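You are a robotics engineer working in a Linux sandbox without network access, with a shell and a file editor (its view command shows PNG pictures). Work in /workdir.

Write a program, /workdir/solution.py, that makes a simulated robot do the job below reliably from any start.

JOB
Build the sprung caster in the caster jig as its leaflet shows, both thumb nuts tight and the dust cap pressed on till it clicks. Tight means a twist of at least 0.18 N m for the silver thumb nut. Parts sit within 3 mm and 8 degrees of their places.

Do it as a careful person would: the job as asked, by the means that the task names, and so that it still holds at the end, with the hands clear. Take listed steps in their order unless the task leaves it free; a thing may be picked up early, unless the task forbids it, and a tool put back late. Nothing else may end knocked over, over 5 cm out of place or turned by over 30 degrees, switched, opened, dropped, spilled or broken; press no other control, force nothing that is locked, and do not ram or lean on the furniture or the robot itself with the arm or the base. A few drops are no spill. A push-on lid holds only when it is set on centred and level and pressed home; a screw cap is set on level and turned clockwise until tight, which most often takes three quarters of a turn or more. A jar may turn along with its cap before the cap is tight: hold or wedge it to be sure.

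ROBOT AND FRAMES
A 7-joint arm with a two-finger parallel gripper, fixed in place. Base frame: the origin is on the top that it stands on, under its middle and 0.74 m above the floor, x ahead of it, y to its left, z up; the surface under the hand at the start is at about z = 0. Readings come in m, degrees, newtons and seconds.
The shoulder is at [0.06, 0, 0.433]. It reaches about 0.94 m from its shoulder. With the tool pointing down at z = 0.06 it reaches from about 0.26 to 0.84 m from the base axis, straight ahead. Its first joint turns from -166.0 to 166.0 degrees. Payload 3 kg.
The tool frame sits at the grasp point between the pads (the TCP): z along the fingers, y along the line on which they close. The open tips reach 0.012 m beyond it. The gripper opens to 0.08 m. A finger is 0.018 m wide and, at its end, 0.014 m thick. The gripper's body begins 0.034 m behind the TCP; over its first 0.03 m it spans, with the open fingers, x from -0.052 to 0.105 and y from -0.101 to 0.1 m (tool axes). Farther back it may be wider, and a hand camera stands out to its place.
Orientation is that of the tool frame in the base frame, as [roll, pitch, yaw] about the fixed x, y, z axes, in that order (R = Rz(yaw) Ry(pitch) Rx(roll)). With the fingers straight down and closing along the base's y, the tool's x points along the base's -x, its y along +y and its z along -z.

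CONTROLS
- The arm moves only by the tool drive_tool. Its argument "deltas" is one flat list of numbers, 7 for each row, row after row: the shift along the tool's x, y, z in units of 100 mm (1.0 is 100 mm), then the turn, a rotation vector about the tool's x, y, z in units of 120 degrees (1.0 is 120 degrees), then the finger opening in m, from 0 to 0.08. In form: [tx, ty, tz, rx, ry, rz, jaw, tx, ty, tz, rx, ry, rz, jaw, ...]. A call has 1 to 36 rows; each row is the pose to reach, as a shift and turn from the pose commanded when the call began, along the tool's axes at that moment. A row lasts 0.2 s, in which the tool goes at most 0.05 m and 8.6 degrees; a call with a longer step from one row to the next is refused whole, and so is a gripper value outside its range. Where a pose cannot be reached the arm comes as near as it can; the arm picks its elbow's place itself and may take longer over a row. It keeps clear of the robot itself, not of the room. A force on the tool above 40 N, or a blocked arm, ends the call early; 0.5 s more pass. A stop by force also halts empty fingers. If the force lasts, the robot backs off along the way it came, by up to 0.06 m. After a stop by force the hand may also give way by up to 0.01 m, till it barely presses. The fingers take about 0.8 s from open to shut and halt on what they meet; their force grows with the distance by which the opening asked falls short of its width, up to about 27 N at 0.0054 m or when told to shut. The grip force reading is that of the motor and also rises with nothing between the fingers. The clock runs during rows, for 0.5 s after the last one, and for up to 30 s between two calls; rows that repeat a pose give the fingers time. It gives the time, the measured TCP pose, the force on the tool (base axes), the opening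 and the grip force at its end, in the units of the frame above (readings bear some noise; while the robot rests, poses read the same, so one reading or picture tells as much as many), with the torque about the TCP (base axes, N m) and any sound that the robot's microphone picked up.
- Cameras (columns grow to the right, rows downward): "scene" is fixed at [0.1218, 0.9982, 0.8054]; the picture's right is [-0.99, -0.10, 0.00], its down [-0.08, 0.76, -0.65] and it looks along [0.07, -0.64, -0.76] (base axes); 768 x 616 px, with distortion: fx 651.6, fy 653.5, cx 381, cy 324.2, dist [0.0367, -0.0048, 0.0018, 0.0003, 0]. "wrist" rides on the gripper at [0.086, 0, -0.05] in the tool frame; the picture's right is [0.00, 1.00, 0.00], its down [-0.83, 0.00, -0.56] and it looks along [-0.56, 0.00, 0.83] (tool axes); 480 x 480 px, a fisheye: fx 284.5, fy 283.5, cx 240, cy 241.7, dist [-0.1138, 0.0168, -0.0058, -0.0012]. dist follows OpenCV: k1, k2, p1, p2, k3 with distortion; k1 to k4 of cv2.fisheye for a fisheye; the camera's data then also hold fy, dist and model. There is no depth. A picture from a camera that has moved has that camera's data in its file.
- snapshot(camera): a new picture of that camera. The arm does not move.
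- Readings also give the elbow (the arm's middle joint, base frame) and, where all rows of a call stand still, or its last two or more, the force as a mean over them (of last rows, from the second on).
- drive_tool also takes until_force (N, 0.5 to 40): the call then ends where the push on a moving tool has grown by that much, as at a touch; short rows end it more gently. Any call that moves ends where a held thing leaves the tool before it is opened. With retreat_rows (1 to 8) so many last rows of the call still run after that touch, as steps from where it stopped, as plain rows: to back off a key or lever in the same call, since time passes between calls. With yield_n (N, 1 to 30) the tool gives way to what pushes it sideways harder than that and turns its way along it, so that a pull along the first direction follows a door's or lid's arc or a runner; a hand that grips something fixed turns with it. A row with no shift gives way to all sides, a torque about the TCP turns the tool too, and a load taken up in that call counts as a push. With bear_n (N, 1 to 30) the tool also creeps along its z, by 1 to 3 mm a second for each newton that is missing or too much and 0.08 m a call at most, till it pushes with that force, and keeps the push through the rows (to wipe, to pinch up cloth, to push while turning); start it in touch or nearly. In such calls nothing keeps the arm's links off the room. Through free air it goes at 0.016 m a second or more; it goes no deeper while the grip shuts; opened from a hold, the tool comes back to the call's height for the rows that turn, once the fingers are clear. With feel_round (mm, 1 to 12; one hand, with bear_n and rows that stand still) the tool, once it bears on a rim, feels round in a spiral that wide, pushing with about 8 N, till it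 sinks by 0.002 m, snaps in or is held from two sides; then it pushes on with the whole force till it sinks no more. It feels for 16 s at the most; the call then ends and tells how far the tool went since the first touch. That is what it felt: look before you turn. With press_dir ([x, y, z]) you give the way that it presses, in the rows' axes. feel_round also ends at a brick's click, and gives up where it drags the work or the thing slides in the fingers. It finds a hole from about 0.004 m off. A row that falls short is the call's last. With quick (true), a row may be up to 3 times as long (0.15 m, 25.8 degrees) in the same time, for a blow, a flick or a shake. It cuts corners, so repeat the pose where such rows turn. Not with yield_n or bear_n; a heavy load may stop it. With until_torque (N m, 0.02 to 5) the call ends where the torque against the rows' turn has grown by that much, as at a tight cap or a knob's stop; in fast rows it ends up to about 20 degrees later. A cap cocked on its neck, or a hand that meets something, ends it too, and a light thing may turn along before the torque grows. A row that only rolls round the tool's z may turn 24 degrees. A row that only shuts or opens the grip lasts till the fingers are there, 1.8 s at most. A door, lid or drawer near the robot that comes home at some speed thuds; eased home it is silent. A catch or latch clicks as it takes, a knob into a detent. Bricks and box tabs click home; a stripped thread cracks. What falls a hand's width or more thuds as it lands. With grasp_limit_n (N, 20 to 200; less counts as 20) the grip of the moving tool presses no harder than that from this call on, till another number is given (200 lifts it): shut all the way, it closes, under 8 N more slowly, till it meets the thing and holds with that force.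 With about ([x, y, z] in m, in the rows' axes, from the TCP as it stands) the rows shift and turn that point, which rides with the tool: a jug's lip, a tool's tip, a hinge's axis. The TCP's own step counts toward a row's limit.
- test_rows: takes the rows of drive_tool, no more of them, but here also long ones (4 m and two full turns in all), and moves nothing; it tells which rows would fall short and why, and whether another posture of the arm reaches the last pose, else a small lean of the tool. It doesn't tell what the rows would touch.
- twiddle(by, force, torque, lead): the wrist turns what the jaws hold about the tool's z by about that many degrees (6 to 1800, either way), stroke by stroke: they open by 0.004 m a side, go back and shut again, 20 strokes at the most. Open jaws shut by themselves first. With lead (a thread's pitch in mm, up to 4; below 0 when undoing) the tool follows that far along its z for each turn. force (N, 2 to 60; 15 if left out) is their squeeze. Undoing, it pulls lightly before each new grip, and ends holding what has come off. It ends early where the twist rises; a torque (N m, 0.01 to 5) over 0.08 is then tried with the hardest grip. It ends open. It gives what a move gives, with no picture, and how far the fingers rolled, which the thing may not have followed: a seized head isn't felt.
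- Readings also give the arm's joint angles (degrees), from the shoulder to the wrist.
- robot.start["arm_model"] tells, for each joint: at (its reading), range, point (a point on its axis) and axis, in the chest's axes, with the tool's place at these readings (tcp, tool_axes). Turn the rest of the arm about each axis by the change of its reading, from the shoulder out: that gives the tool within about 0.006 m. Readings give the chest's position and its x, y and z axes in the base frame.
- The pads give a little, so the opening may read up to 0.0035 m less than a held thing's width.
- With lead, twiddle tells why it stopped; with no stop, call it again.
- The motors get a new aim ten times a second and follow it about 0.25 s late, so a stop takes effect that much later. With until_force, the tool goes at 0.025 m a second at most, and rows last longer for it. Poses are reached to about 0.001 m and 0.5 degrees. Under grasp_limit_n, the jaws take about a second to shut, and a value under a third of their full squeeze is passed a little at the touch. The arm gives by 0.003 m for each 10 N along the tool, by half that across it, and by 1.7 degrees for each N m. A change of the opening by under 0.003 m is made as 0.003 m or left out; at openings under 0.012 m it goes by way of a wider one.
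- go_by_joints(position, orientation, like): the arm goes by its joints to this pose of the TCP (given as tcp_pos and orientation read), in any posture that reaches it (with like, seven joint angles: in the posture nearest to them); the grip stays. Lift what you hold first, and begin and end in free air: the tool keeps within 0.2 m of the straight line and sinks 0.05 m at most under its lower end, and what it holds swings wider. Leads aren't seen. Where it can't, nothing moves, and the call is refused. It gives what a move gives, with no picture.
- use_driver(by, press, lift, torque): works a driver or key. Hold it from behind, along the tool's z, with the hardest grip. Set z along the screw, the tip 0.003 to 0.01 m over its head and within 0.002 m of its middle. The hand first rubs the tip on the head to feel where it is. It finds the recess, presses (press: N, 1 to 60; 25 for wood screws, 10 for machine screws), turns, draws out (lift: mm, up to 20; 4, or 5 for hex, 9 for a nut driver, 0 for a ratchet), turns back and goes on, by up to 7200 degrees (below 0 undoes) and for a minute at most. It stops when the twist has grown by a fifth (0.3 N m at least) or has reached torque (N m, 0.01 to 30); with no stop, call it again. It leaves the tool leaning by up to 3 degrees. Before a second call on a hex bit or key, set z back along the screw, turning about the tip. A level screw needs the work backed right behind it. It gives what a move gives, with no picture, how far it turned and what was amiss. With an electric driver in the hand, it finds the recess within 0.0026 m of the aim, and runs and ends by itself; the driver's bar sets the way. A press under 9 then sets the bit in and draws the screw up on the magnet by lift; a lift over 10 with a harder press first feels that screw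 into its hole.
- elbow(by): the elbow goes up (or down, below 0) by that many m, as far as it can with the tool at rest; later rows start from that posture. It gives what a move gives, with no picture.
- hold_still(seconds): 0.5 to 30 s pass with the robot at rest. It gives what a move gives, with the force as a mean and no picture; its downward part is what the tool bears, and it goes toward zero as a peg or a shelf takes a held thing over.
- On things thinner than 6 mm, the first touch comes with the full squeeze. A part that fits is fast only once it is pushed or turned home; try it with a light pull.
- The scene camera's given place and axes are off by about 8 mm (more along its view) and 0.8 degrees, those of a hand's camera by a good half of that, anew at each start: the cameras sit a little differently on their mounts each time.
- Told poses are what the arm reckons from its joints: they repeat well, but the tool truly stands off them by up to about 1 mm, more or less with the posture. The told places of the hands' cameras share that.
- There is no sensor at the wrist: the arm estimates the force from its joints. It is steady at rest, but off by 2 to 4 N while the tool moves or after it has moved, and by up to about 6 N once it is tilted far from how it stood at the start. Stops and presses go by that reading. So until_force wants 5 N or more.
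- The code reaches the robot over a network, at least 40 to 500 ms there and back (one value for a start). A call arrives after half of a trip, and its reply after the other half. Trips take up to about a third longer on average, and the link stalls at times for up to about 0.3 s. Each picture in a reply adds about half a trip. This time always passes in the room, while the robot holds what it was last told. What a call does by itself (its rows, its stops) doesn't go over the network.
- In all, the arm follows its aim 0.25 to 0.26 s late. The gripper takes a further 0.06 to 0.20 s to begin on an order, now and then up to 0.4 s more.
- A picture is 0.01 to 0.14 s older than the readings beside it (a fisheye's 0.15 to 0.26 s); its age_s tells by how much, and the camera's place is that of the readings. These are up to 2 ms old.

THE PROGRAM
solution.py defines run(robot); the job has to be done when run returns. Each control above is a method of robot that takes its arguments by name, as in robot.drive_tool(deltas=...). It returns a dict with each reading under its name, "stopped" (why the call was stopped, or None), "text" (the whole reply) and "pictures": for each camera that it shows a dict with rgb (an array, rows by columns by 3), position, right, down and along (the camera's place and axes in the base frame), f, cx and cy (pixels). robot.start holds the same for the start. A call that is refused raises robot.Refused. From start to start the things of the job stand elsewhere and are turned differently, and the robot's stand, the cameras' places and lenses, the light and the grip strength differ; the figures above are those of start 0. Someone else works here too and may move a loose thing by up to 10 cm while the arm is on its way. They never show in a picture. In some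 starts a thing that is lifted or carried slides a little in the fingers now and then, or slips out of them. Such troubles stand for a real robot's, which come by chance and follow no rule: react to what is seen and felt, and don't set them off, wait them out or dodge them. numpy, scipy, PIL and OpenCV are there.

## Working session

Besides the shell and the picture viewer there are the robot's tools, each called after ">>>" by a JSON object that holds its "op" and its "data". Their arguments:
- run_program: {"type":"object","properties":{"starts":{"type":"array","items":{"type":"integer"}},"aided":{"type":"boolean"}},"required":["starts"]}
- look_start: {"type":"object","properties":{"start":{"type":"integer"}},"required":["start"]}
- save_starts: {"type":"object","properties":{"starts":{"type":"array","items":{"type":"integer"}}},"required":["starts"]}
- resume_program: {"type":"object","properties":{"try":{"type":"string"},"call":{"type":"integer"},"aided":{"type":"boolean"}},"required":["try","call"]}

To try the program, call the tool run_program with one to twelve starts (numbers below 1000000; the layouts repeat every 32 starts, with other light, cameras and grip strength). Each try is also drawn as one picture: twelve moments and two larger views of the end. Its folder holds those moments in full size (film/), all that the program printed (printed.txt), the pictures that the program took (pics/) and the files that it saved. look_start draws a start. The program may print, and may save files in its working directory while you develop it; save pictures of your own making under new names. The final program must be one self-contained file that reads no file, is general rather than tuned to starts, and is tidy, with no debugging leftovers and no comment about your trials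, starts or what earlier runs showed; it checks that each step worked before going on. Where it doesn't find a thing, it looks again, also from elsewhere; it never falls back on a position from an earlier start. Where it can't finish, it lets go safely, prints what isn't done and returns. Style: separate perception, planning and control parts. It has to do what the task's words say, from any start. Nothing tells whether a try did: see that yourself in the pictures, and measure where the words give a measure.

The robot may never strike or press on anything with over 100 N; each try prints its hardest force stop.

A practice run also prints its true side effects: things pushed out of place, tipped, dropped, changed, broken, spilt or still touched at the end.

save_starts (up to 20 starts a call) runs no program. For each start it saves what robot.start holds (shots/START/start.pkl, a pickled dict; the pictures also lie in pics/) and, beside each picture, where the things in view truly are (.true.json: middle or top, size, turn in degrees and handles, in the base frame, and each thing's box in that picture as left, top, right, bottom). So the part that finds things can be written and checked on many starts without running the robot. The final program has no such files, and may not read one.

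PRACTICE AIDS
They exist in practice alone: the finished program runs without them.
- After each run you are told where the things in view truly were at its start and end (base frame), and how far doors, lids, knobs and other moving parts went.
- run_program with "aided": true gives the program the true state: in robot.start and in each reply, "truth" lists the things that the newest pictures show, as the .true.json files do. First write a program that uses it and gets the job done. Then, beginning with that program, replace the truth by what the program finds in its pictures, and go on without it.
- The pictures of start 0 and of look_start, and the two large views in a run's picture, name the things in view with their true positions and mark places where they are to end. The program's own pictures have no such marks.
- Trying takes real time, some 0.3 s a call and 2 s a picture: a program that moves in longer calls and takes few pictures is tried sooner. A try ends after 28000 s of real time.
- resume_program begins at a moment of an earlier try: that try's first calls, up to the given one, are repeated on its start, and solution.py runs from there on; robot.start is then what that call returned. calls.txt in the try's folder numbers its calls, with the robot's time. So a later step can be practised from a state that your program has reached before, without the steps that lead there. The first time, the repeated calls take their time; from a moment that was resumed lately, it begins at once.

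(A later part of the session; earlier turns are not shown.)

```bash
cd /workdir; cat src/90_job.py src/85_handler.py
```

```text
# =============================================================================
# The job
# =============================================================================

class Job:
    """Builds the caster, seat after seat."""

    def __init__(self, robot):
        self.rig = Rig(robot)
        self.kinematics = self.rig.arm.kinematics
        self.scout, self.handler = Scout(self.rig), Handler(self.rig)

    @property
    def bench(self):
        return self.rig.bench

    def _planner(self, thing):
        seat = next(seat for seat in self.bench.open_seats() if seat.kind == thing.kind)
        return GripPlanner(self.kinematics, self.bench, thing, seat)

    def _pick_up(self, thing, views, plans):
        """Lift the part by the first of the plans that the arm can follow. Returns that plan, or None."""
        for plan in islice(plans, 6):
            thing.pose = plan.where
            if self.handler.grasp(thing, plan.grip, views):
                self.handler.lift()
                return plan
        return None

    def _park(self, thing, views, plans):
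        plan = self._pick_up(thing, views, plans)
        if plan is not None:
            self.handler.park(plan.goals)
        return plan is not None

    def _put_aside(self, thing):
        """Move a part that isn't needed yet to a free place. Tells whether that was done."""
        views = self.scout.inspect(thing)
        planner = self._planner(thing)
        return bool(views) and (self._park(thing, views, planner.by_parking()) or self._park(thing, views, planner.by_rough_grip()))

    def _haul(self, board, hauls):
        if not any(self.handler.haul(board, haul) for haul in hauls[:40:5]):
            return False
        self.scout.inspect_board(board)
        return True

    def _make_way(self, thing, views):
        """Do one thing toward getting at a part that no proper grip can reach."""
        board = self.bench.board_under(thing)
        if board is not None and self._haul(board, HaulPlanner(self.kinematics, self.bench, board).uncovering(thing)):
            return
        if self._park(thing, views, self._planner(thing).by_rough_grip()):
            return
        if not any(self._put_aside(other) for other in self.bench.parts_near(thing.middle, 0.25) if other is not thing):
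            self.bench.doubt(thing)
            raise Setback(f"the hand can't get at the {thing.kind}")

    def _fasten(self, thing, seat):
        """Do what the part needs once it is in its seat, and let go. Tells whether that worked."""
        handler = self.handler
        fast = handler.screw() if seat.kind == "nut" else handler.press(seat) if seat.kind == "cap" else True
        handler.release()
        if seat.top:
            return handler.tamp(GripPlanner(self.kinematics, self.bench, thing, seat).tamping_tools()) < Scout.HOME
        return fast

    def _fit(self, thing, seat, plan):
        """Put the held part into its seat and see that it is home; grip it and try again if it is not."""
        self.rig.arm.clicked = False
        self.handler.insert(seat, plan.goals)
        for _ in range(3):
            fast = self._fasten(thing, seat)
            home, views = self.scout.check(thing, seat)
            if fast and home:
                thing.seat = seat
                return
            thing.pose = thing.pose @ self.handler.target
            if self.handler.short or not self.handler.grasp(thing, plan.grip, views):
                break
            self.handler.push(seat)
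        raise Setback(f"the {seat.name} doesn't go home")

    def fill(self, seat):
        for _ in range(12):
            try:
                self.handler.put_down(seat)
                if seat.host == "crown":
                    self.scout.inspect_host(seat)
                thing, views = self.scout.locate(seat.kind)
                planner = self._planner(thing)
                plan = self._pick_up(thing, views, planner.direct())
                if plan is not None:
                    return self._fit(thing, seat, plan)
                if not self._park(thing, views, planner.by_parking()):
                    self._make_way(thing, views)
            except Setback as setback:
                print(f"{seat.name}: {setback}")
        raise Setback(f"the {seat.name} could not be fitted")

    def clear_jig(self):
        """Move away the parts beside the jig that the growing caster would shut in."""
        for thing in self.bench.parts_near(self.bench.jig[:3, 3], 0.2):
            last_seat = [seat for seat in SEATS if seat.kind == thing.kind][-1]
            later = GripPlanner(self.kinematics, self.bench.foreseen(last_seat), thing, last_seat)
            try:
                if later.difficulty > self._planner(thing).difficulty + 2.5:
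                    self._put_aside(thing)
            except Setback as setback:
                print(f"{thing.kind}: {setback}")
                self.handler.put_down(last_seat)

    def put_boards_back(self):
        """Return the boards that were pulled far out of their places. Tells whether none is left so."""
        for _ in range(4):
            planners = [HaulPlanner(self.kinematics, self.bench, b) for b in self.bench.boards() if b.kind in self.bench.hauled_from]
            astray = [planner for planner in planners if planner.is_astray]
            if not astray:
                return True
            try:
                self._haul(astray[0].board, astray[0].returning())
            except Setback as setback:
                print(f"{astray[0].board.kind}: {setback}")
                self.scout.survey()
        return False

    def build(self):
        self.scout.find_jig()
        self.scout.survey()
        self.clear_jig()
        for seat in SEATS:
            self.fill(seat)
            boards_back = self.put_boards_back()
        if not boards_back:
            raise Setback("a kitting board is still out of its place")

    def stand_down(self):
        """Leave the hand empty and well above the bench."""
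        arm = self.rig.arm
        try:
            if self.rig.held is not None:
                self.handler.put_down(self._planner(self.rig.held).seat)
        except Setback:
            if self.rig.held is not None:
                self.handler.let_go_here()
        arm.move(moved(arm.aim, UP * max(0.22 - arm.aim[2, 3], 0)), rest=2)


def run(robot):
    job = Job(robot)
    try:
        job.build()
        print("The caster is built.")
    except (Setback, robot.Refused) as reason:
        left = SEATS if job.bench is None else job.bench.open_seats()
        print(f"Not finished: {reason}. Not fitted: {', '.join(seat.name for seat in left) or 'nothing'}.")
    finally:
        job.stand_down()


# =============================================================================
# Control: handling the parts
# =============================================================================

class Handler:
    """Takes parts, sets them down, puts them into their seats and fastens them."""

    THREAD_PITCH, TIGHT_TORQUE = 1.25, 0.2

    def __init__(self, rig):
        self.rig, self.arm = rig, rig.arm
        self.grip, self.support = None, 0.0
        self.target, self.short = None, 0.0

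    def _move(self, target, speed, **options):
        """A move that has to go through."""
        stop = self.arm.move(target, speed, **options)
        if stop:
            raise Setback(f"the hand was held up: {stop}")

    def _rise(self):
        arm = self.arm
        way = way_in(arm.aim)
        arm.move(moved(arm.aim, way * 0.02), 0.04)
        arm.move(moved(arm.aim, way * (HOVER - 0.02)), rest=2)

    def _descend(self, tool, gently):
        """Bring the open fingers down to this pose; a light touch just before it does no harm."""
        arm, way = self.arm, way_in(tool)
        self._move(moved(tool, way * 0.03), 0.1, rest=1)
        rows = line(arm.aim, moved(tool, way * 0.008), 0.025)
        stop = arm.drive(rows + line(rows[-1], tool, 0.006 if gently else 0.02) + [tool] * 2, until_force=10)
        if stop and distance(arm.tool[:3, 3], tool[:3, 3]) > 0.0025:
            raise Setback(f"the hand was held up: {stop}")

    def _close(self, grip):
        if abs(self.arm.grip(0) - grip.width) > 0.004:
            raise Setback(f"the fingers closed to {self.arm.width / MM:.1f} mm instead of {grip.width / MM:.1f}")

    def _open_and_rise(self, opening):
        self.arm.grip(opening)
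        self._rise()

    def _check_hold(self):
        """Make sure that the part is still between the fingers."""
        rig = self.rig
        if self.arm.width < self.grip.width - 0.006:
            thing, rig.held = rig.held, None
            rig.bench.lose(thing, self.arm.tool[:3, 3])
            raise Setback(f"the {thing.kind} has slipped out of the fingers")

    def _follow(self, thing, views):
        views.append(self.rig.bench.focus(self.rig.snap(), thing.middle))
        if not track(thing, views):
            thing.steady = False
            raise Setback(f"the {thing.kind} is not where it was")

    def grasp(self, thing, grip, views):
        """Close the fingers on the part. Tells whether the hand could get to it at all."""
        rig, arm, tool = self.rig, self.arm, thing.pose @ grip.tool
        self.grip, arm.jaw = grip, grip.wide
        if not rig.travel(moved(tool, way_in(tool) * HOVER), onward=[tool]):
            return False
        self._follow(thing, views)
        tool = pose((thing.pose @ grip.tool)[:3, 3], tool[:3, :3]) if grip.style == "rough" else thing.pose @ grip.tool
        try:
            self._descend(tool, gently=grip.style == "rough")
            self._follow(thing, views)
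            self._close(grip)
        except Setback:
            thing.steady = False
            thing.failed_grips.append(tool)
            self._open_and_rise(grip.wide)
            raise
        in_hand = inverse(arm.tool) @ thing.pose
        centred = shift(y=-apply(in_hand, grip.tool[:3, 3])[1]) @ in_hand
        rig.held, view = thing, rig.bench.focus(rig.snap(), thing.middle)
        rig.in_hand, self.support = track_in_hand(thing.shape, view, centred, (1, 1, 0.1, 0.5, 0.3, 1.5))
        return True

    def lift(self):
        thing = self.rig.held
        self.rig.bench.empty_holders.add(thing.holder)
        thing.holder, thing.failed_grips = None, []
        self._rise()
        self._check_hold()

    def release(self):
        """Let go and draw the hand clear, with the wrist turned well back from its stops."""
        rig, arm = self.rig, self.arm
        rig.held.pose, rig.held = arm.tool @ rig.in_hand, None
        self._open_and_rise(self.grip.loose)
        wrist = np.degrees(arm.joints[6])
        if not -185 < wrist < 95:
            rig.travel(arm.aim @ turn("z", np.clip(wrist, -150, 60) - wrist))

    def _look_at_load(self):
        """Take a picture and renew from it how the part sits in the fingers."""
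        rig = self.rig
        self._check_hold()
        view, shape = rig.snap(), rig.held.shape
        rig.in_hand, support = track_in_hand(shape, view, rig.in_hand, (0.3, 0.3, 1.5, 0.3, 0.7, 0.3))
        if support < 0.75 * self.support:
            slid, support_if_slid = slid_in_hand(shape, view, rig.in_hand)
            rig.in_hand = slid if support_if_slid > support + 0.15 else rig.in_hand
        return view.behind(shape, view.tool @ rig.in_hand)

    def park(self, goals):
        """Stand the part on the bench, at the first of the goals that the hand can get to."""
        rig, arm = self.rig, self.arm

        def tool(height):
            return moved(target @ inverse(rig.in_hand), height * UP)

        for target, short in goals[:8]:
            if rig.travel(tool(HOVER), onward=[tool(short)]):
                self._look_at_load()
                self._move(tool(0.006), 0.06, rest=1)
                arm.move(tool(short or -0.002), 0.004, until_force=6)
                self._check_hold()
                rig.held.steady = False
                return self.release()
        raise Setback("there is no way to a free place")

    def haul(self, board, haul):
        """Pull a board along by its peg or rail. Tells whether the hand could get to that at all."""
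        rig, arm, tool = self.rig, self.arm, board.pose @ haul.grip.tool
        way = [moved(tool, step) for step in haul.shifts]
        arm.jaw = haul.grip.wide
        if not rig.travel(moved(tool, way_in(tool) * HOVER), onward=way):
            return False
        rig.bench.hauled_from.setdefault(board.kind, board.pose)
        try:
            self._descend(tool, gently=True)
            self._close(haul.grip)
            arm.drive([row for a, b in zip(way, way[1:]) for row in line(a, b, 0.02)] + way[-1:] * 2, until_force=15)
            rig.bench.move_board(board, haul.motions[np.argmin(distance(haul.shifts, (arm.tool - tool)[:3, 3]))])
        finally:
            self._open_and_rise(haul.grip.wide)
        return True

    def _seat_tool(self, seat, gap):
        """The tool's pose with the part that far out of its seat."""
        home, way = self.rig.bench.home(seat)
        return moved(home @ self.target @ inverse(self.rig.in_hand), way * gap)

    def _gap(self, seat):
        home, way = self.rig.bench.home(seat)
        return float((self.arm.tool @ self.rig.in_hand - home)[:3, 3] @ way)

    def _line_up(self, seat, goals):
        """Bring the part in front of its seat, and measure both from there."""
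        rig = self.rig
        for self.target, self.short in goals[:8]:
            if rig.travel(self._seat_tool(seat, seat.lead + 0.012), onward=[self._seat_tool(seat, self.short)]):
                view = self._look_at_load()
                if seat.host != "crown":
                    track_assembly(rig.bench, view, seat)
                return self._move(self._seat_tool(seat, seat.lead + 0.002), 0.03, rest=1)
        raise Setback(f"there is no way to the {seat.name}'s seat")

    def push(self, seat):
        """Slide the part in, slowly wherever it may touch. Tells whether it got as far as it should."""
        bottom = self.short or seat.bottom
        legs = [(seat.lead - 0.005, 0.004), (bottom + 0.004, 0.01), (bottom - (0.001 if self.short else seat.play), 0.003)]
        for gap, speed in legs:
            if gap < self._gap(seat) and self.arm.move(self._seat_tool(seat, gap), speed, until_force=seat.force):
                break
        self._check_hold()
        return self._gap(seat) < bottom + 0.003

    def _feel(self, seat):
        """With the part resting on a rim, feel round for the way in. Tells whether the part sank; it then counts as lined up."""
        rig, arm, before = self.rig, self.arm, self._gap(seat)
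        arm.drive([arm.aim] * 3, bear_n=8, feel_round=3, press_dir=(-rig.bench.home(seat)[1] @ arm.aim[:3, :3]).tolist())
        if self._gap(seat) > before - 0.002:
            return False
        rig.in_hand = inverse(arm.tool) @ self._seat_tool(seat, self._gap(seat)) @ rig.in_hand
        return True

    def insert(self, seat, goals):
        for _ in range(3):
            self._line_up(seat, goals)
            if self.push(seat) or (self._feel(seat) and self.push(seat)):
                return
            self.arm.move(self._seat_tool(seat, seat.lead + 0.012), 0.03)
        raise Setback(f"the {seat.name} jams")

    def tamp(self, tools):
        """Press a ring down, with the fingers astride its stud. Returns how far it then stands out."""
        arm = self.arm
        arm.jaw = 0.02
        tool = next((tool for tool in tools[:6] if self.rig.travel(moved(tool, HOVER * UP), onward=[tool])), None)
        if tool is None:
            return 0.0
        try:
            self._move(moved(tool, (self.short + 0.003) * UP), 0.05, rest=1)
            arm.grip(0.0105)
            for force in (10, 20):
                arm.move(moved(tool, -0.008 * UP), 0.004, until_force=force)
                if arm.tool[2, 3] < tool[2, 3] + 0.001:
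                    break
            return arm.tool[2, 3] - tool[2, 3]
        finally:
            self._open_and_rise(0.02)

    def _tighten(self):
        """Turn the nut slowly with the hardest grip. Returns the twist that it stands up to, which falls away as the fingers open."""
        arm = self.arm
        arm.jaw, wrist = arm.width, np.degrees(arm.joints[6])
        arm.move(arm.aim @ turn("z", min(wrist, 50) - wrist))
        arm.grip(0)
        arm.drive([arm.aim @ turn("z", a) for a in range(2, 31, 2)], until_torque=0.45)
        strained = arm.twisting
        arm.grip(self.grip.loose)
        return abs(strained - arm.twisting)

    def screw(self):
        """Run the nut down and tighten it. Tells whether it is tight."""
        arm = self.arm
        for _ in range(6):
            before = arm.tool[2, 3]
            arm.act("twiddle", by=720, force=25, torque=0.22, lead=self.THREAD_PITCH)
            if (arm.reading["stopped"] or before - arm.tool[2, 3] < 0.001) and self._tighten() > self.TIGHT_TORQUE:
                return True
        return False

    def press(self, seat):
        """Press the cap on, harder and harder. Tells whether it clicked."""
        arm = self.arm
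        for force in (14, 20, 28):
            arm.move(self._seat_tool(seat, self._gap(seat) - 0.01), 0.004, until_force=force)
            if arm.clicked:
                return True
        return False

    def put_down(self, seat):
        """Set down whatever the hand still holds."""
        rig = self.rig
        if rig.held is not None:
            self._check_hold()
            self.park(GripPlanner(self.arm.kinematics, rig.bench, rig.held, seat).resting_places(self.grip))

    def let_go_here(self):
        """As a last resort, lower the held part until it rests on something and let go."""
        arm = self.arm
        room = self.rig.obstacles().headroom(arm.aim, self.rig.opening, BARE, self.rig.load())[0]
        arm.move(moved(arm.aim, -UP * max(room - 0.01, 0)), 0.025, until_force=6)
        arm.move(moved(arm.aim, -UP * 0.015), 0.004, until_force=6)
        self.release()
```

```bash
cd /workdir; cat src/80_scout.py src/75_rig.py src/70_arm.py src/44_tracking.py src/45_seats.py
```

```text
# =============================================================================
# Control: looking for things
# =============================================================================

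class Scout:
    """Finds things with the cameras and keeps the record of the bench up to date."""

    WHOLE_BENCH = (-0.46, 0.6, BENCH_FRONT, 0.3)
    HOME = 0.0035

    def __init__(self, rig):
        self.rig = rig

    def _spot_jig(self):
        """The jig's pose from the better of the two cameras' pictures, or None."""
        found = []
        for view in (View(self.rig.arm.picture("scene")), self.rig.snap()):
            where, support = find_jig(view, pose(view.at_height(view.centre, 0)), 0.35, 180)
            top = view.at_height(view.project(apply(where, UP * JIG_TOP * MM)), JIG_TOP * MM)
            found.append((support, shift(*top[:2]) @ turn("z", heading(where[:3, 0]))))
        support, where = max(found, key=lambda f: f[0])
        return where if support > 0.4 else None

    def find_jig(self):
        """Find and measure the jig; if it doesn't show, draw the hand back and look other ways."""
        rig, arm = self.rig, self.rig.arm
        bearing = arm.kinematics.bearing(arm.tool[:3, 3])
        aloft = arm.kinematics.shoulder * [1, 1, 0] + apply(turn("z", bearing), [0.33, 0, 0.38])
        for twist in (None, 0, 70, -70, 130):
            if twist is not None:
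                arm.move(pose(arm.aim[:3, 3] * [1, 1, 0] + aloft * UP, arm.aim[:3, :3]))
                arm.move(hand_pose(aloft, bearing + twist), rest=2)
            jig = self._spot_jig()
            if jig is not None:
                rig.bench = Bench(jig)
                if rig.calibrate():
                    return
        raise Setback("the jig can't be found")

    def survey(self):
        bench = self.rig.bench
        views = list(self.rig.sweep(bench.spots(WORK_AREA), 0.33))
        if views:
            take_stock(bench, views)

    def inspect(self, thing):
        """Close pictures that bear the part out, with its pose renewed from them, or None."""
        rig, bench = self.rig, self.rig.bench
        view, board = rig.look(thing.middle), bench.board_under(thing)
        if board is not None:
            track_board(bench, view, board)
        middle = thing.middle
        views = [bench.focus(view, middle)]
        if thing.steady and track(thing, views, 16):
            return views
        facing = heading(-rig.arm.aim[:3, 0]) + (-80 if rig.arm.kinematics.twist(rig.arm.aim) > 30 else 80)
        views.append(bench.focus(rig.look(middle, facing, 0.15, 35), middle))
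        found = [Sighting(bench, views, thing.kind, thing.pose), examine(bench, views, thing.kind, middle)]
        sighting = max(filter(None, found), key=lambda s: s.merit)
        if sighting.merit < 0.45:
            return None
        thing.pose, thing.steady = sighting.pose, sighting.flat
        return views

    def inspect_board(self, board):
        if not track_board(self.rig.bench, self.rig.look(board.middle, range_=0.22), board):
            self.survey()

    def inspect_host(self, seat):
        """Measure the seat from above."""
        bench = self.rig.bench
        track_assembly(bench, self.rig.look(bench.home(seat)[0][:3, 3], range_=0.15), seat)

    def search(self, kind):
        """Look for the missing parts of this kind: round the place where one was last seen, then farther afield."""
        bench, doubtful = self.rig.bench, []
        nearby = [(bench.area_round(bench.last_seen[kind], 0.15), 0.22)] if kind in bench.last_seen else []
        for area, range_ in nearby + [(WORK_AREA, 0.25), (self.WHOLE_BENCH, 0.33)]:
            views = list(self.rig.sweep(bench.spots(area), range_))
            for sighting in sightings(bench, views, kind, area) if views else []:
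                thing = Thing(kind, sighting.pose, steady=False)
                with suppress(Setback):
                    if bench.is_doubted(thing):
                        doubtful.append(thing)
                    elif self.inspect(thing):
                        bench.things.append(thing)
                if bench.missing(kind) <= 0:
                    return
        bench.things += doubtful[:1]

    def locate(self, kind):
        """A loose part of this kind, freshly seen from close by, and the pictures of it."""
        bench = self.rig.bench
        for thing in bench.loose(kind):
            if len(thing.failed_grips) > 2:
                bench.doubt(thing)
        for attempt in range(4):
            if bench.missing(kind) > 0:
                self.search(kind)
            if not bench.loose(kind):
                break
            thing = min(bench.loose(kind), key=lambda t: distance(t.middle, bench.jig[:3, 3]))
            views = self.inspect(thing)
            if views:
                return thing, views
            if attempt == 0:
                self.survey()
            else:
                bench.lose(thing, thing.middle)
        raise Setback(f"no {kind} can be found")

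    def check(self, thing, seat):
        """Tell whether the part that was just let go is home, and give the pictures that show it."""
        rig, bench = self.rig, self.rig.bench
        middle = apply(bench.home(seat)[0], thing.shape.middle)
        thing.pose, views = bench.home(seat)[0], []
        for attempt in range(3):
            if attempt:
                view = rig.look(middle, heading(-rig.arm.aim[:3, 0]) + 90, 0.15, 35)
            else:
                view = rig.look(middle, range_=0.15) if seat.host == "crown" else rig.snap()
                track_assembly(bench, view.behind(thing.shape, thing.pose), seat)
            views.append(bench.focus(view, middle))
            gap, where, support = gap_in_seat(bench, views, seat)
            if support > 0.45 and (gap < self.HOME or attempt):
                break
        else:
            bench.lose(thing, middle)
            self.search(thing.kind)
            if support < 0.25 or bench.missing(thing.kind) <= 0:
                raise Setback(f"the {seat.name} doesn't show in its seat")
            bench.things.append(thing)
        thing.pose, thing.steady = where, gap < self.HOME
        return thing.steady, views


class Rig:
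    """The arm with its cameras, moving about the bench without touching anything."""

    def __init__(self, robot):
        self.arm = Arm(robot)
        self.router = Router(self.arm.kinematics)
        self.correction = np.eye(4)
        self.bench = None
        self.held, self.in_hand = None, None

    @property
    def opening(self):
        return max(self.arm.jaw, self.arm.width)

    def obstacles(self):
        return Obstacles(self.bench, (self.held,))

    def headroom(self, tools):
        return self.obstacles().headroom(tools, self.opening, WIDE, self.load())

    def load(self):
        return None if self.held is None else apply(self.in_hand, self.held.shape.points)

    def snap(self):
        """A picture from where the hand is."""
        view = hand_view(self.arm.picture("wrist"), self.arm.tool, self.arm.width, self.correction)
        if self.bench is not None:
            view.blockers += self.bench.blockers()
        return view

    def _straighten(self, may_rise):
        """Bring the elbow and the wrist back to their plain posture if they have wandered. Tells whether it did."""
        arm, kinematics = self.arm, self.arm.kinematics
        for rise in (0, 0.04, 0.08, 0.14) if may_rise else (0,):
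            plain = kinematics.solve(moved(arm.aim, rise * UP))[0]
            if not (np.abs(plain - arm.joints)[[2, 4]] > np.radians([15, 30] if may_rise else [25, 50])).any():
                continue
            swaying = kinematics.chain(np.linspace(arm.joints, kinematics.solve(arm.aim)[0] if rise else plain, 9))[0]
            if np.isfinite(swaying).all() and self.headroom(moved(swaying, rise * UP)).min() > 0.01:
                if rise:
                    arm.move(moved(arm.aim, rise * UP), rest=1)
                arm.change_posture(plain)
                return True
        return False

    def travel(self, goal, onward=()):
        """Go to the goal, if there is a clear way from which the arm could also go onward. Tells whether it went."""
        arm = self.arm
        if self.held is None:
            self._straighten(may_rise=False)
        for last_try in (False, True):
            paths = list(islice(self.router.routes(self.obstacles(), arm.aim, goal, self.opening, self.load()), 3))
            for path in paths:
                if arm.can_drive(path + list(onward)):
                    stop = arm.drive(path + [goal] * 2)
                    if stop:
                        raise Setback(f"the arm stopped on its way: {stop}")
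                    return True
            if last_try or not paths or not self._straighten(may_rise=True):
                return False

    def look(self, point, facing=None, range_=0.17, slant=10.0):
        """A picture of the point from the best place that the hand can get to."""
        facing = heading(-self.arm.aim[:3, 0]) if facing is None else facing
        for tool in self.router.viewpoints(self.obstacles(), point, facing, range_, slant, self.opening)[:10]:
            if self.travel(tool):
                return self.snap()
        raise Setback("there is no place to look from")

    def sweep(self, points, range_):
        """Pictures, one after the other, that between them show nearly all of these points."""
        enough = 0.01 * len(points)
        while len(points) > enough:
            lookouts = self.router.lookouts(self.obstacles(), self.arm.aim, points, range_, self.opening)
            seen = next((seen for tool, seen in lookouts[:10] if seen.sum() > enough / 2 and self.travel(tool)), None)
            if seen is None:
                return
            points = points[~seen]
            yield self.snap()

    def calibrate(self):
        """Look at the jig from several sides, to learn its pose and how the hand's camera sits. Tells whether that worked."""
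        top = apply(self.bench.jig, [0, 0, JIG_TOP * MM])
        bearing = self.arm.kinematics.bearing(top)
        views = []
        for twist, pitch, slant, range_ in ((0, 0, 20, 0.2), (-70, -15, 40, 0.19), (-70, 25, 0, 0.17), (0, 25, 10, 0.16),
                                            (20, -15, 45, 0.2), (80, 20, 5, 0.17), (120, 0, 25, 0.18)):
            tool = looking_at(top, bearing + twist, pitch, slant, range_)
            if self.headroom(tool)[0] > 0 and self.travel(tool):
                views.append(self.snap())
        if len(views) < 4:
            return False
        correction, jig, support = calibrate(views, self.bench.jig)
        if support > 0.5:
            self.correction, self.bench.jig = correction, jig
        return support > 0.5


# =============================================================================
# Control: moving the arm and the gripper
# =============================================================================

class Setback(Exception):
    """A step didn't work, but may be tried again."""


class Arm:
    """The robot's controls in terms of poses in the base frame."""

    MAX_ROWS = 36

    def __init__(self, robot):
        self.robot = robot
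        self.kinematics = Kinematics(robot.start)
        self.clicked = False
        self._note(robot.start)
        self.aim = self.tool
        self.jaw = float(np.clip(self.width, 0, 0.08))

    def _note(self, reading):
        self.reading = reading
        self.tool = measured_pose(reading)
        self.width = reading["gripper_width"]
        self.force = np.array(reading["wrist_force"])
        self.twisting = float(self.tool[:3, 2] @ reading["moment"])
        self.joints = np.radians(reading["joint angles"])
        self.clicked |= any(sound in str(reading.get("heard")) for sound in ("snap", "click"))
        return reading

    def act(self, control, **arguments):
        """Call a control that moves the arm by itself."""
        reading = self._note(getattr(self.robot, control)(**arguments))
        self.aim = self.tool
        return reading

    def picture(self, camera):
        return self.robot.snapshot(camera=camera)["pictures"][camera]

    def _deltas(self, path):
        deltas, turned = [], np.zeros(3)
        for step in (inverse(self.aim) @ p for p in path):
            short_way = rotation_vector(step)
            turned = min((short_way, short_way - 360 * unit(short_way)), key=lambda way: distance(way, turned))
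            deltas += [*(step[:3, 3] * 10), *(turned / 120), self.jaw]
        return [float(value) for value in deltas]

    def drive(self, path, **options):
        """Go through these poses, one a row. Returns why the arm stopped early, or None."""
        for first in range(0, len(path), self.MAX_ROWS):
            rows = path[first:first + self.MAX_ROWS]
            reading = self._note(self.robot.drive_tool(deltas=self._deltas(rows), **options))
            gap = inverse(rows[-1]) @ self.tool
            astray = np.linalg.norm(gap[:3, 3]) > 0.012 or np.linalg.norm(rotation_vector(gap)) > 4
            if reading["stopped"] or astray or "bear_n" in options:
                self.aim = self.tool
                return reading["stopped"] or ("fell short" if astray and "bear_n" not in options else None)
            self.aim = rows[-1]
        return None

    def can_drive(self, path):
        """Ask the robot whether it would get through these poses."""
        picked = np.unique(np.linspace(0, len(path) - 1, min(len(path), 30)).round().astype(int))
        try:
            reply = self.robot.test_rows(deltas=self._deltas([path[k] for k in picked]))
        except self.robot.Refused:
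            return True
        return "would fall short" not in reply["text"]

    def change_posture(self, joints):
        """Take up these joint angles, which leave the tool where it is."""
        try:
            self.act("go_by_joints", position=list(self.reading["tcp_pos"]), orientation=list(self.reading["orientation"]),
                     like=np.degrees(joints).tolist())
        except self.robot.Refused:
            self.act("elbow", by=0.3)

    def move(self, target, speed=0.15, rest=0, **options):
        return self.drive(line(self.aim, target, speed) + [target] * rest, **options)

    def grip(self, opening, **options):
        """Set the fingers' opening and wait for them."""
        self.jaw = float(np.clip(opening, 0, 0.08))
        self.drive([self.aim] * 3, **options)
        return self.width


# =============================================================================
# Perception: following parts whose pose is roughly known
# =============================================================================

def support_for(shape, view, where):
    """How well one picture bears out the shape in just this pose."""
    return fit(shape, [view], where, (0.5,) * 6, (2,), slack=0.2)[1]


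def track(thing, views, reach=0):
    """Refine a loose part's pose, which may be that many pixels out. Tells whether the newest picture allows it to be there."""
    shape, view = thing.shape, views[-1]
    if edges_in_view(shape, view, inverse(view.pose) @ thing.pose)[3].sum() < 12:
        return not reach
    spread = (5, 5, 0.7, 0.5, 0.5, 4) if thing.steady else (4, 4, 2, 3, 3, 4)
    guesses = [(thing.pose, (3, 2, 2)), (best_shift(shape, view, thing.pose, reach or 6)[1], (5, 4, 3, 2, 2))]
    found = [fit(shape, views, guess, spread, reaches, slack=0.3)[0] for guess, reaches in guesses]
    supports = [support_for(shape, view, where) for where in found]
    if max(supports) < (0.4 if reach else 0.3):
        return False
    thing.pose = found[int(supports[1] > supports[0] + 0.03)]
    return True


def track_together(things, view, spread, reach):
    """Renew the poses of things that move as one and may be that many pixels out. Tells whether the picture bears them out."""
    whole, base = Shape(), things[0].pose
    for thing in things:
        whole.add(thing.shape, inverse(base) @ thing.pose)
    near = fit(whole, [view], base, spread, (4, 3, 2, 2), slack=0.3)
    far = fit(whole, [view], best_shift(whole, view, base, reach)[1], spread, (6, 4, 3, 2, 2), slack=0.3)
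    where, support = far if far[1] > near[1] + 0.03 else near
    for thing in things if support > 0.4 else ():
        thing.pose = where @ inverse(base) @ thing.pose
    return support > 0.4


def track_board(bench, view, board):
    return track_together([board] + bench.riders(board), view, (5, 5, 0, 0, 0, 3), 16)


def track_assembly(bench, view, seat):
    """Renew the pose of what carries this seat: the leg has some play in the jig, and the crown on its stud."""
    parts = sorted(bench.fitted(), key=lambda thing: SEATS.index(thing.seat))
    if parts:
        track_together(parts, view, (2, 2, 0.1, 0.1, 0.1, 2), 8)
    if seat.host == "crown":
        on_crown = [thing for thing in parts if "crown" in (thing.kind, thing.seat.host)]
        view.blockers += [(thing.shape, thing.pose) for thing in parts if thing not in on_crown]
        track_together(on_crown, view, (0.5, 0.5, 0.1, 0.1, 0.1, 2), 2)


def track_in_hand(shape, view, in_hand, spread):
    """A held part's pose in the tool's frame, and the support for it."""
    where, support = fit(shape, [view], view.tool @ in_hand, spread, (5, 4, 3, 2, 2), view.tool, 0.3)
    return inverse(view.tool) @ where, support


def slid_in_hand(shape, view, in_hand):
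    """The likeliest pose in the tool's frame of a part that may have slid or tipped between the pads, and the support for it."""
    guesses = [shift(x, 0, z) @ turn("y", tip) @ in_hand
               for x in (0, -0.003, 0.003) for z in (0, 0.003, 0.006, 0.01) for tip in (0, -8, 8)]
    guesses.sort(key=lambda guess: -best_shift(shape, view, view.tool @ guess, 2)[0])
    return max((track_in_hand(shape, view, guess, (1.5, 0.3, 2, 0.3, 5, 0.3)) for guess in guesses[:5]), key=lambda f: f[1])


def gap_in_seat(bench, views, seat):
    """How far a part stands out of this seat, its pose, and the support for that."""
    home, way = bench.home(seat)
    axes, found = frame((0, 0, 0), way), []
    for gap in np.arange(0, seat.lead + 0.003, 0.003):
        where, support = fit(SHAPES[seat.kind], views, pose(way * gap) @ home, (0.4, 0.4, 1.5, 0.3, 0.3, 2), (3, 2, 2), axes, 0.2)
        found.append((support + 0.1 * (gap == 0), where, support))
    _, where, support = max(found, key=lambda f: f[0])
    return float((where - home)[:3, 3] @ way), where, support


# =============================================================================
# The leaflet: which part goes where, in which order
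# =============================================================================

class Seat:
    """A part's place on the thing that takes it.

    The part comes in against the direction "way" (in the host's axes), first meets its stud "lead" mm
    before it is home, and may be let go up to "drop" mm short, to slide down by itself. A push of
    "force" newtons brings it to "bottom" mm from home, while the host may give by "play" mm.
    A ring that may stick is pressed down afterwards, till the fingertips are "top" mm above its place.
    """

    def __init__(self, name, kind, host, place, lead, drop=0.0, way=UP, bottom=0.0, play=2.0, force=8.0, top=0.0):
        self.name, self.kind, self.host, self.way = name, kind, host, np.array(way, float)
        self.place = pose(np.array(place) * MM) @ (np.eye(4) if self.way[2] else ALONG_X)
        self.lead, self.drop, self.bottom, self.play, self.top = np.array([lead, drop, bottom, play, top]) * MM
        self.force = force


SEATS = [
    Seat("studded leg", "studded leg", "jig", (-31.1, -1.4, JIG_TOP), 9),
    Seat("lower spacer", "spacer", "studded leg", (*AXLE, 10), 57, 40),
    Seat("lower bearing", "bearing", "studded leg", (*AXLE, 17.5), 49, 35),
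    Seat("crush tube", "tube", "studded leg", (*AXLE, 26), 42, 25),
    Seat("wheel", "wheel", "studded leg", (*AXLE, 26), 52),
    Seat("upper bearing", "bearing", "studded leg", (*AXLE, 34.5), 32, 10, top=6.5),
    Seat("upper spacer", "spacer", "studded leg", (*AXLE, 42), 25, 12, top=4),
    Seat("crown", "crown", "studded leg", (*PIVOT, 6), 57),
    Seat("bumper", "bumper", "studded leg", (*PIN, 25.5), 46.5, 15),
    Seat("plain leg", "plain leg", "studded leg", (*AXLE, 46), 17),
    Seat("axle nut", "nut", "studded leg", (*AXLE, 60), 11, bottom=7),
    Seat("pivot nut", "nut", "studded leg", (*PIVOT, 60), 11, bottom=7),
    Seat("barrel", "barrel", "crown", (61, 0, STEM_HEIGHT), 46, way=(1, 0, 0), play=4, force=14),
    Seat("dust cap", "cap", "crown", (88, 0, STEM_HEIGHT), 10, way=(1, 0, 0), bottom=3, play=3),
]
```

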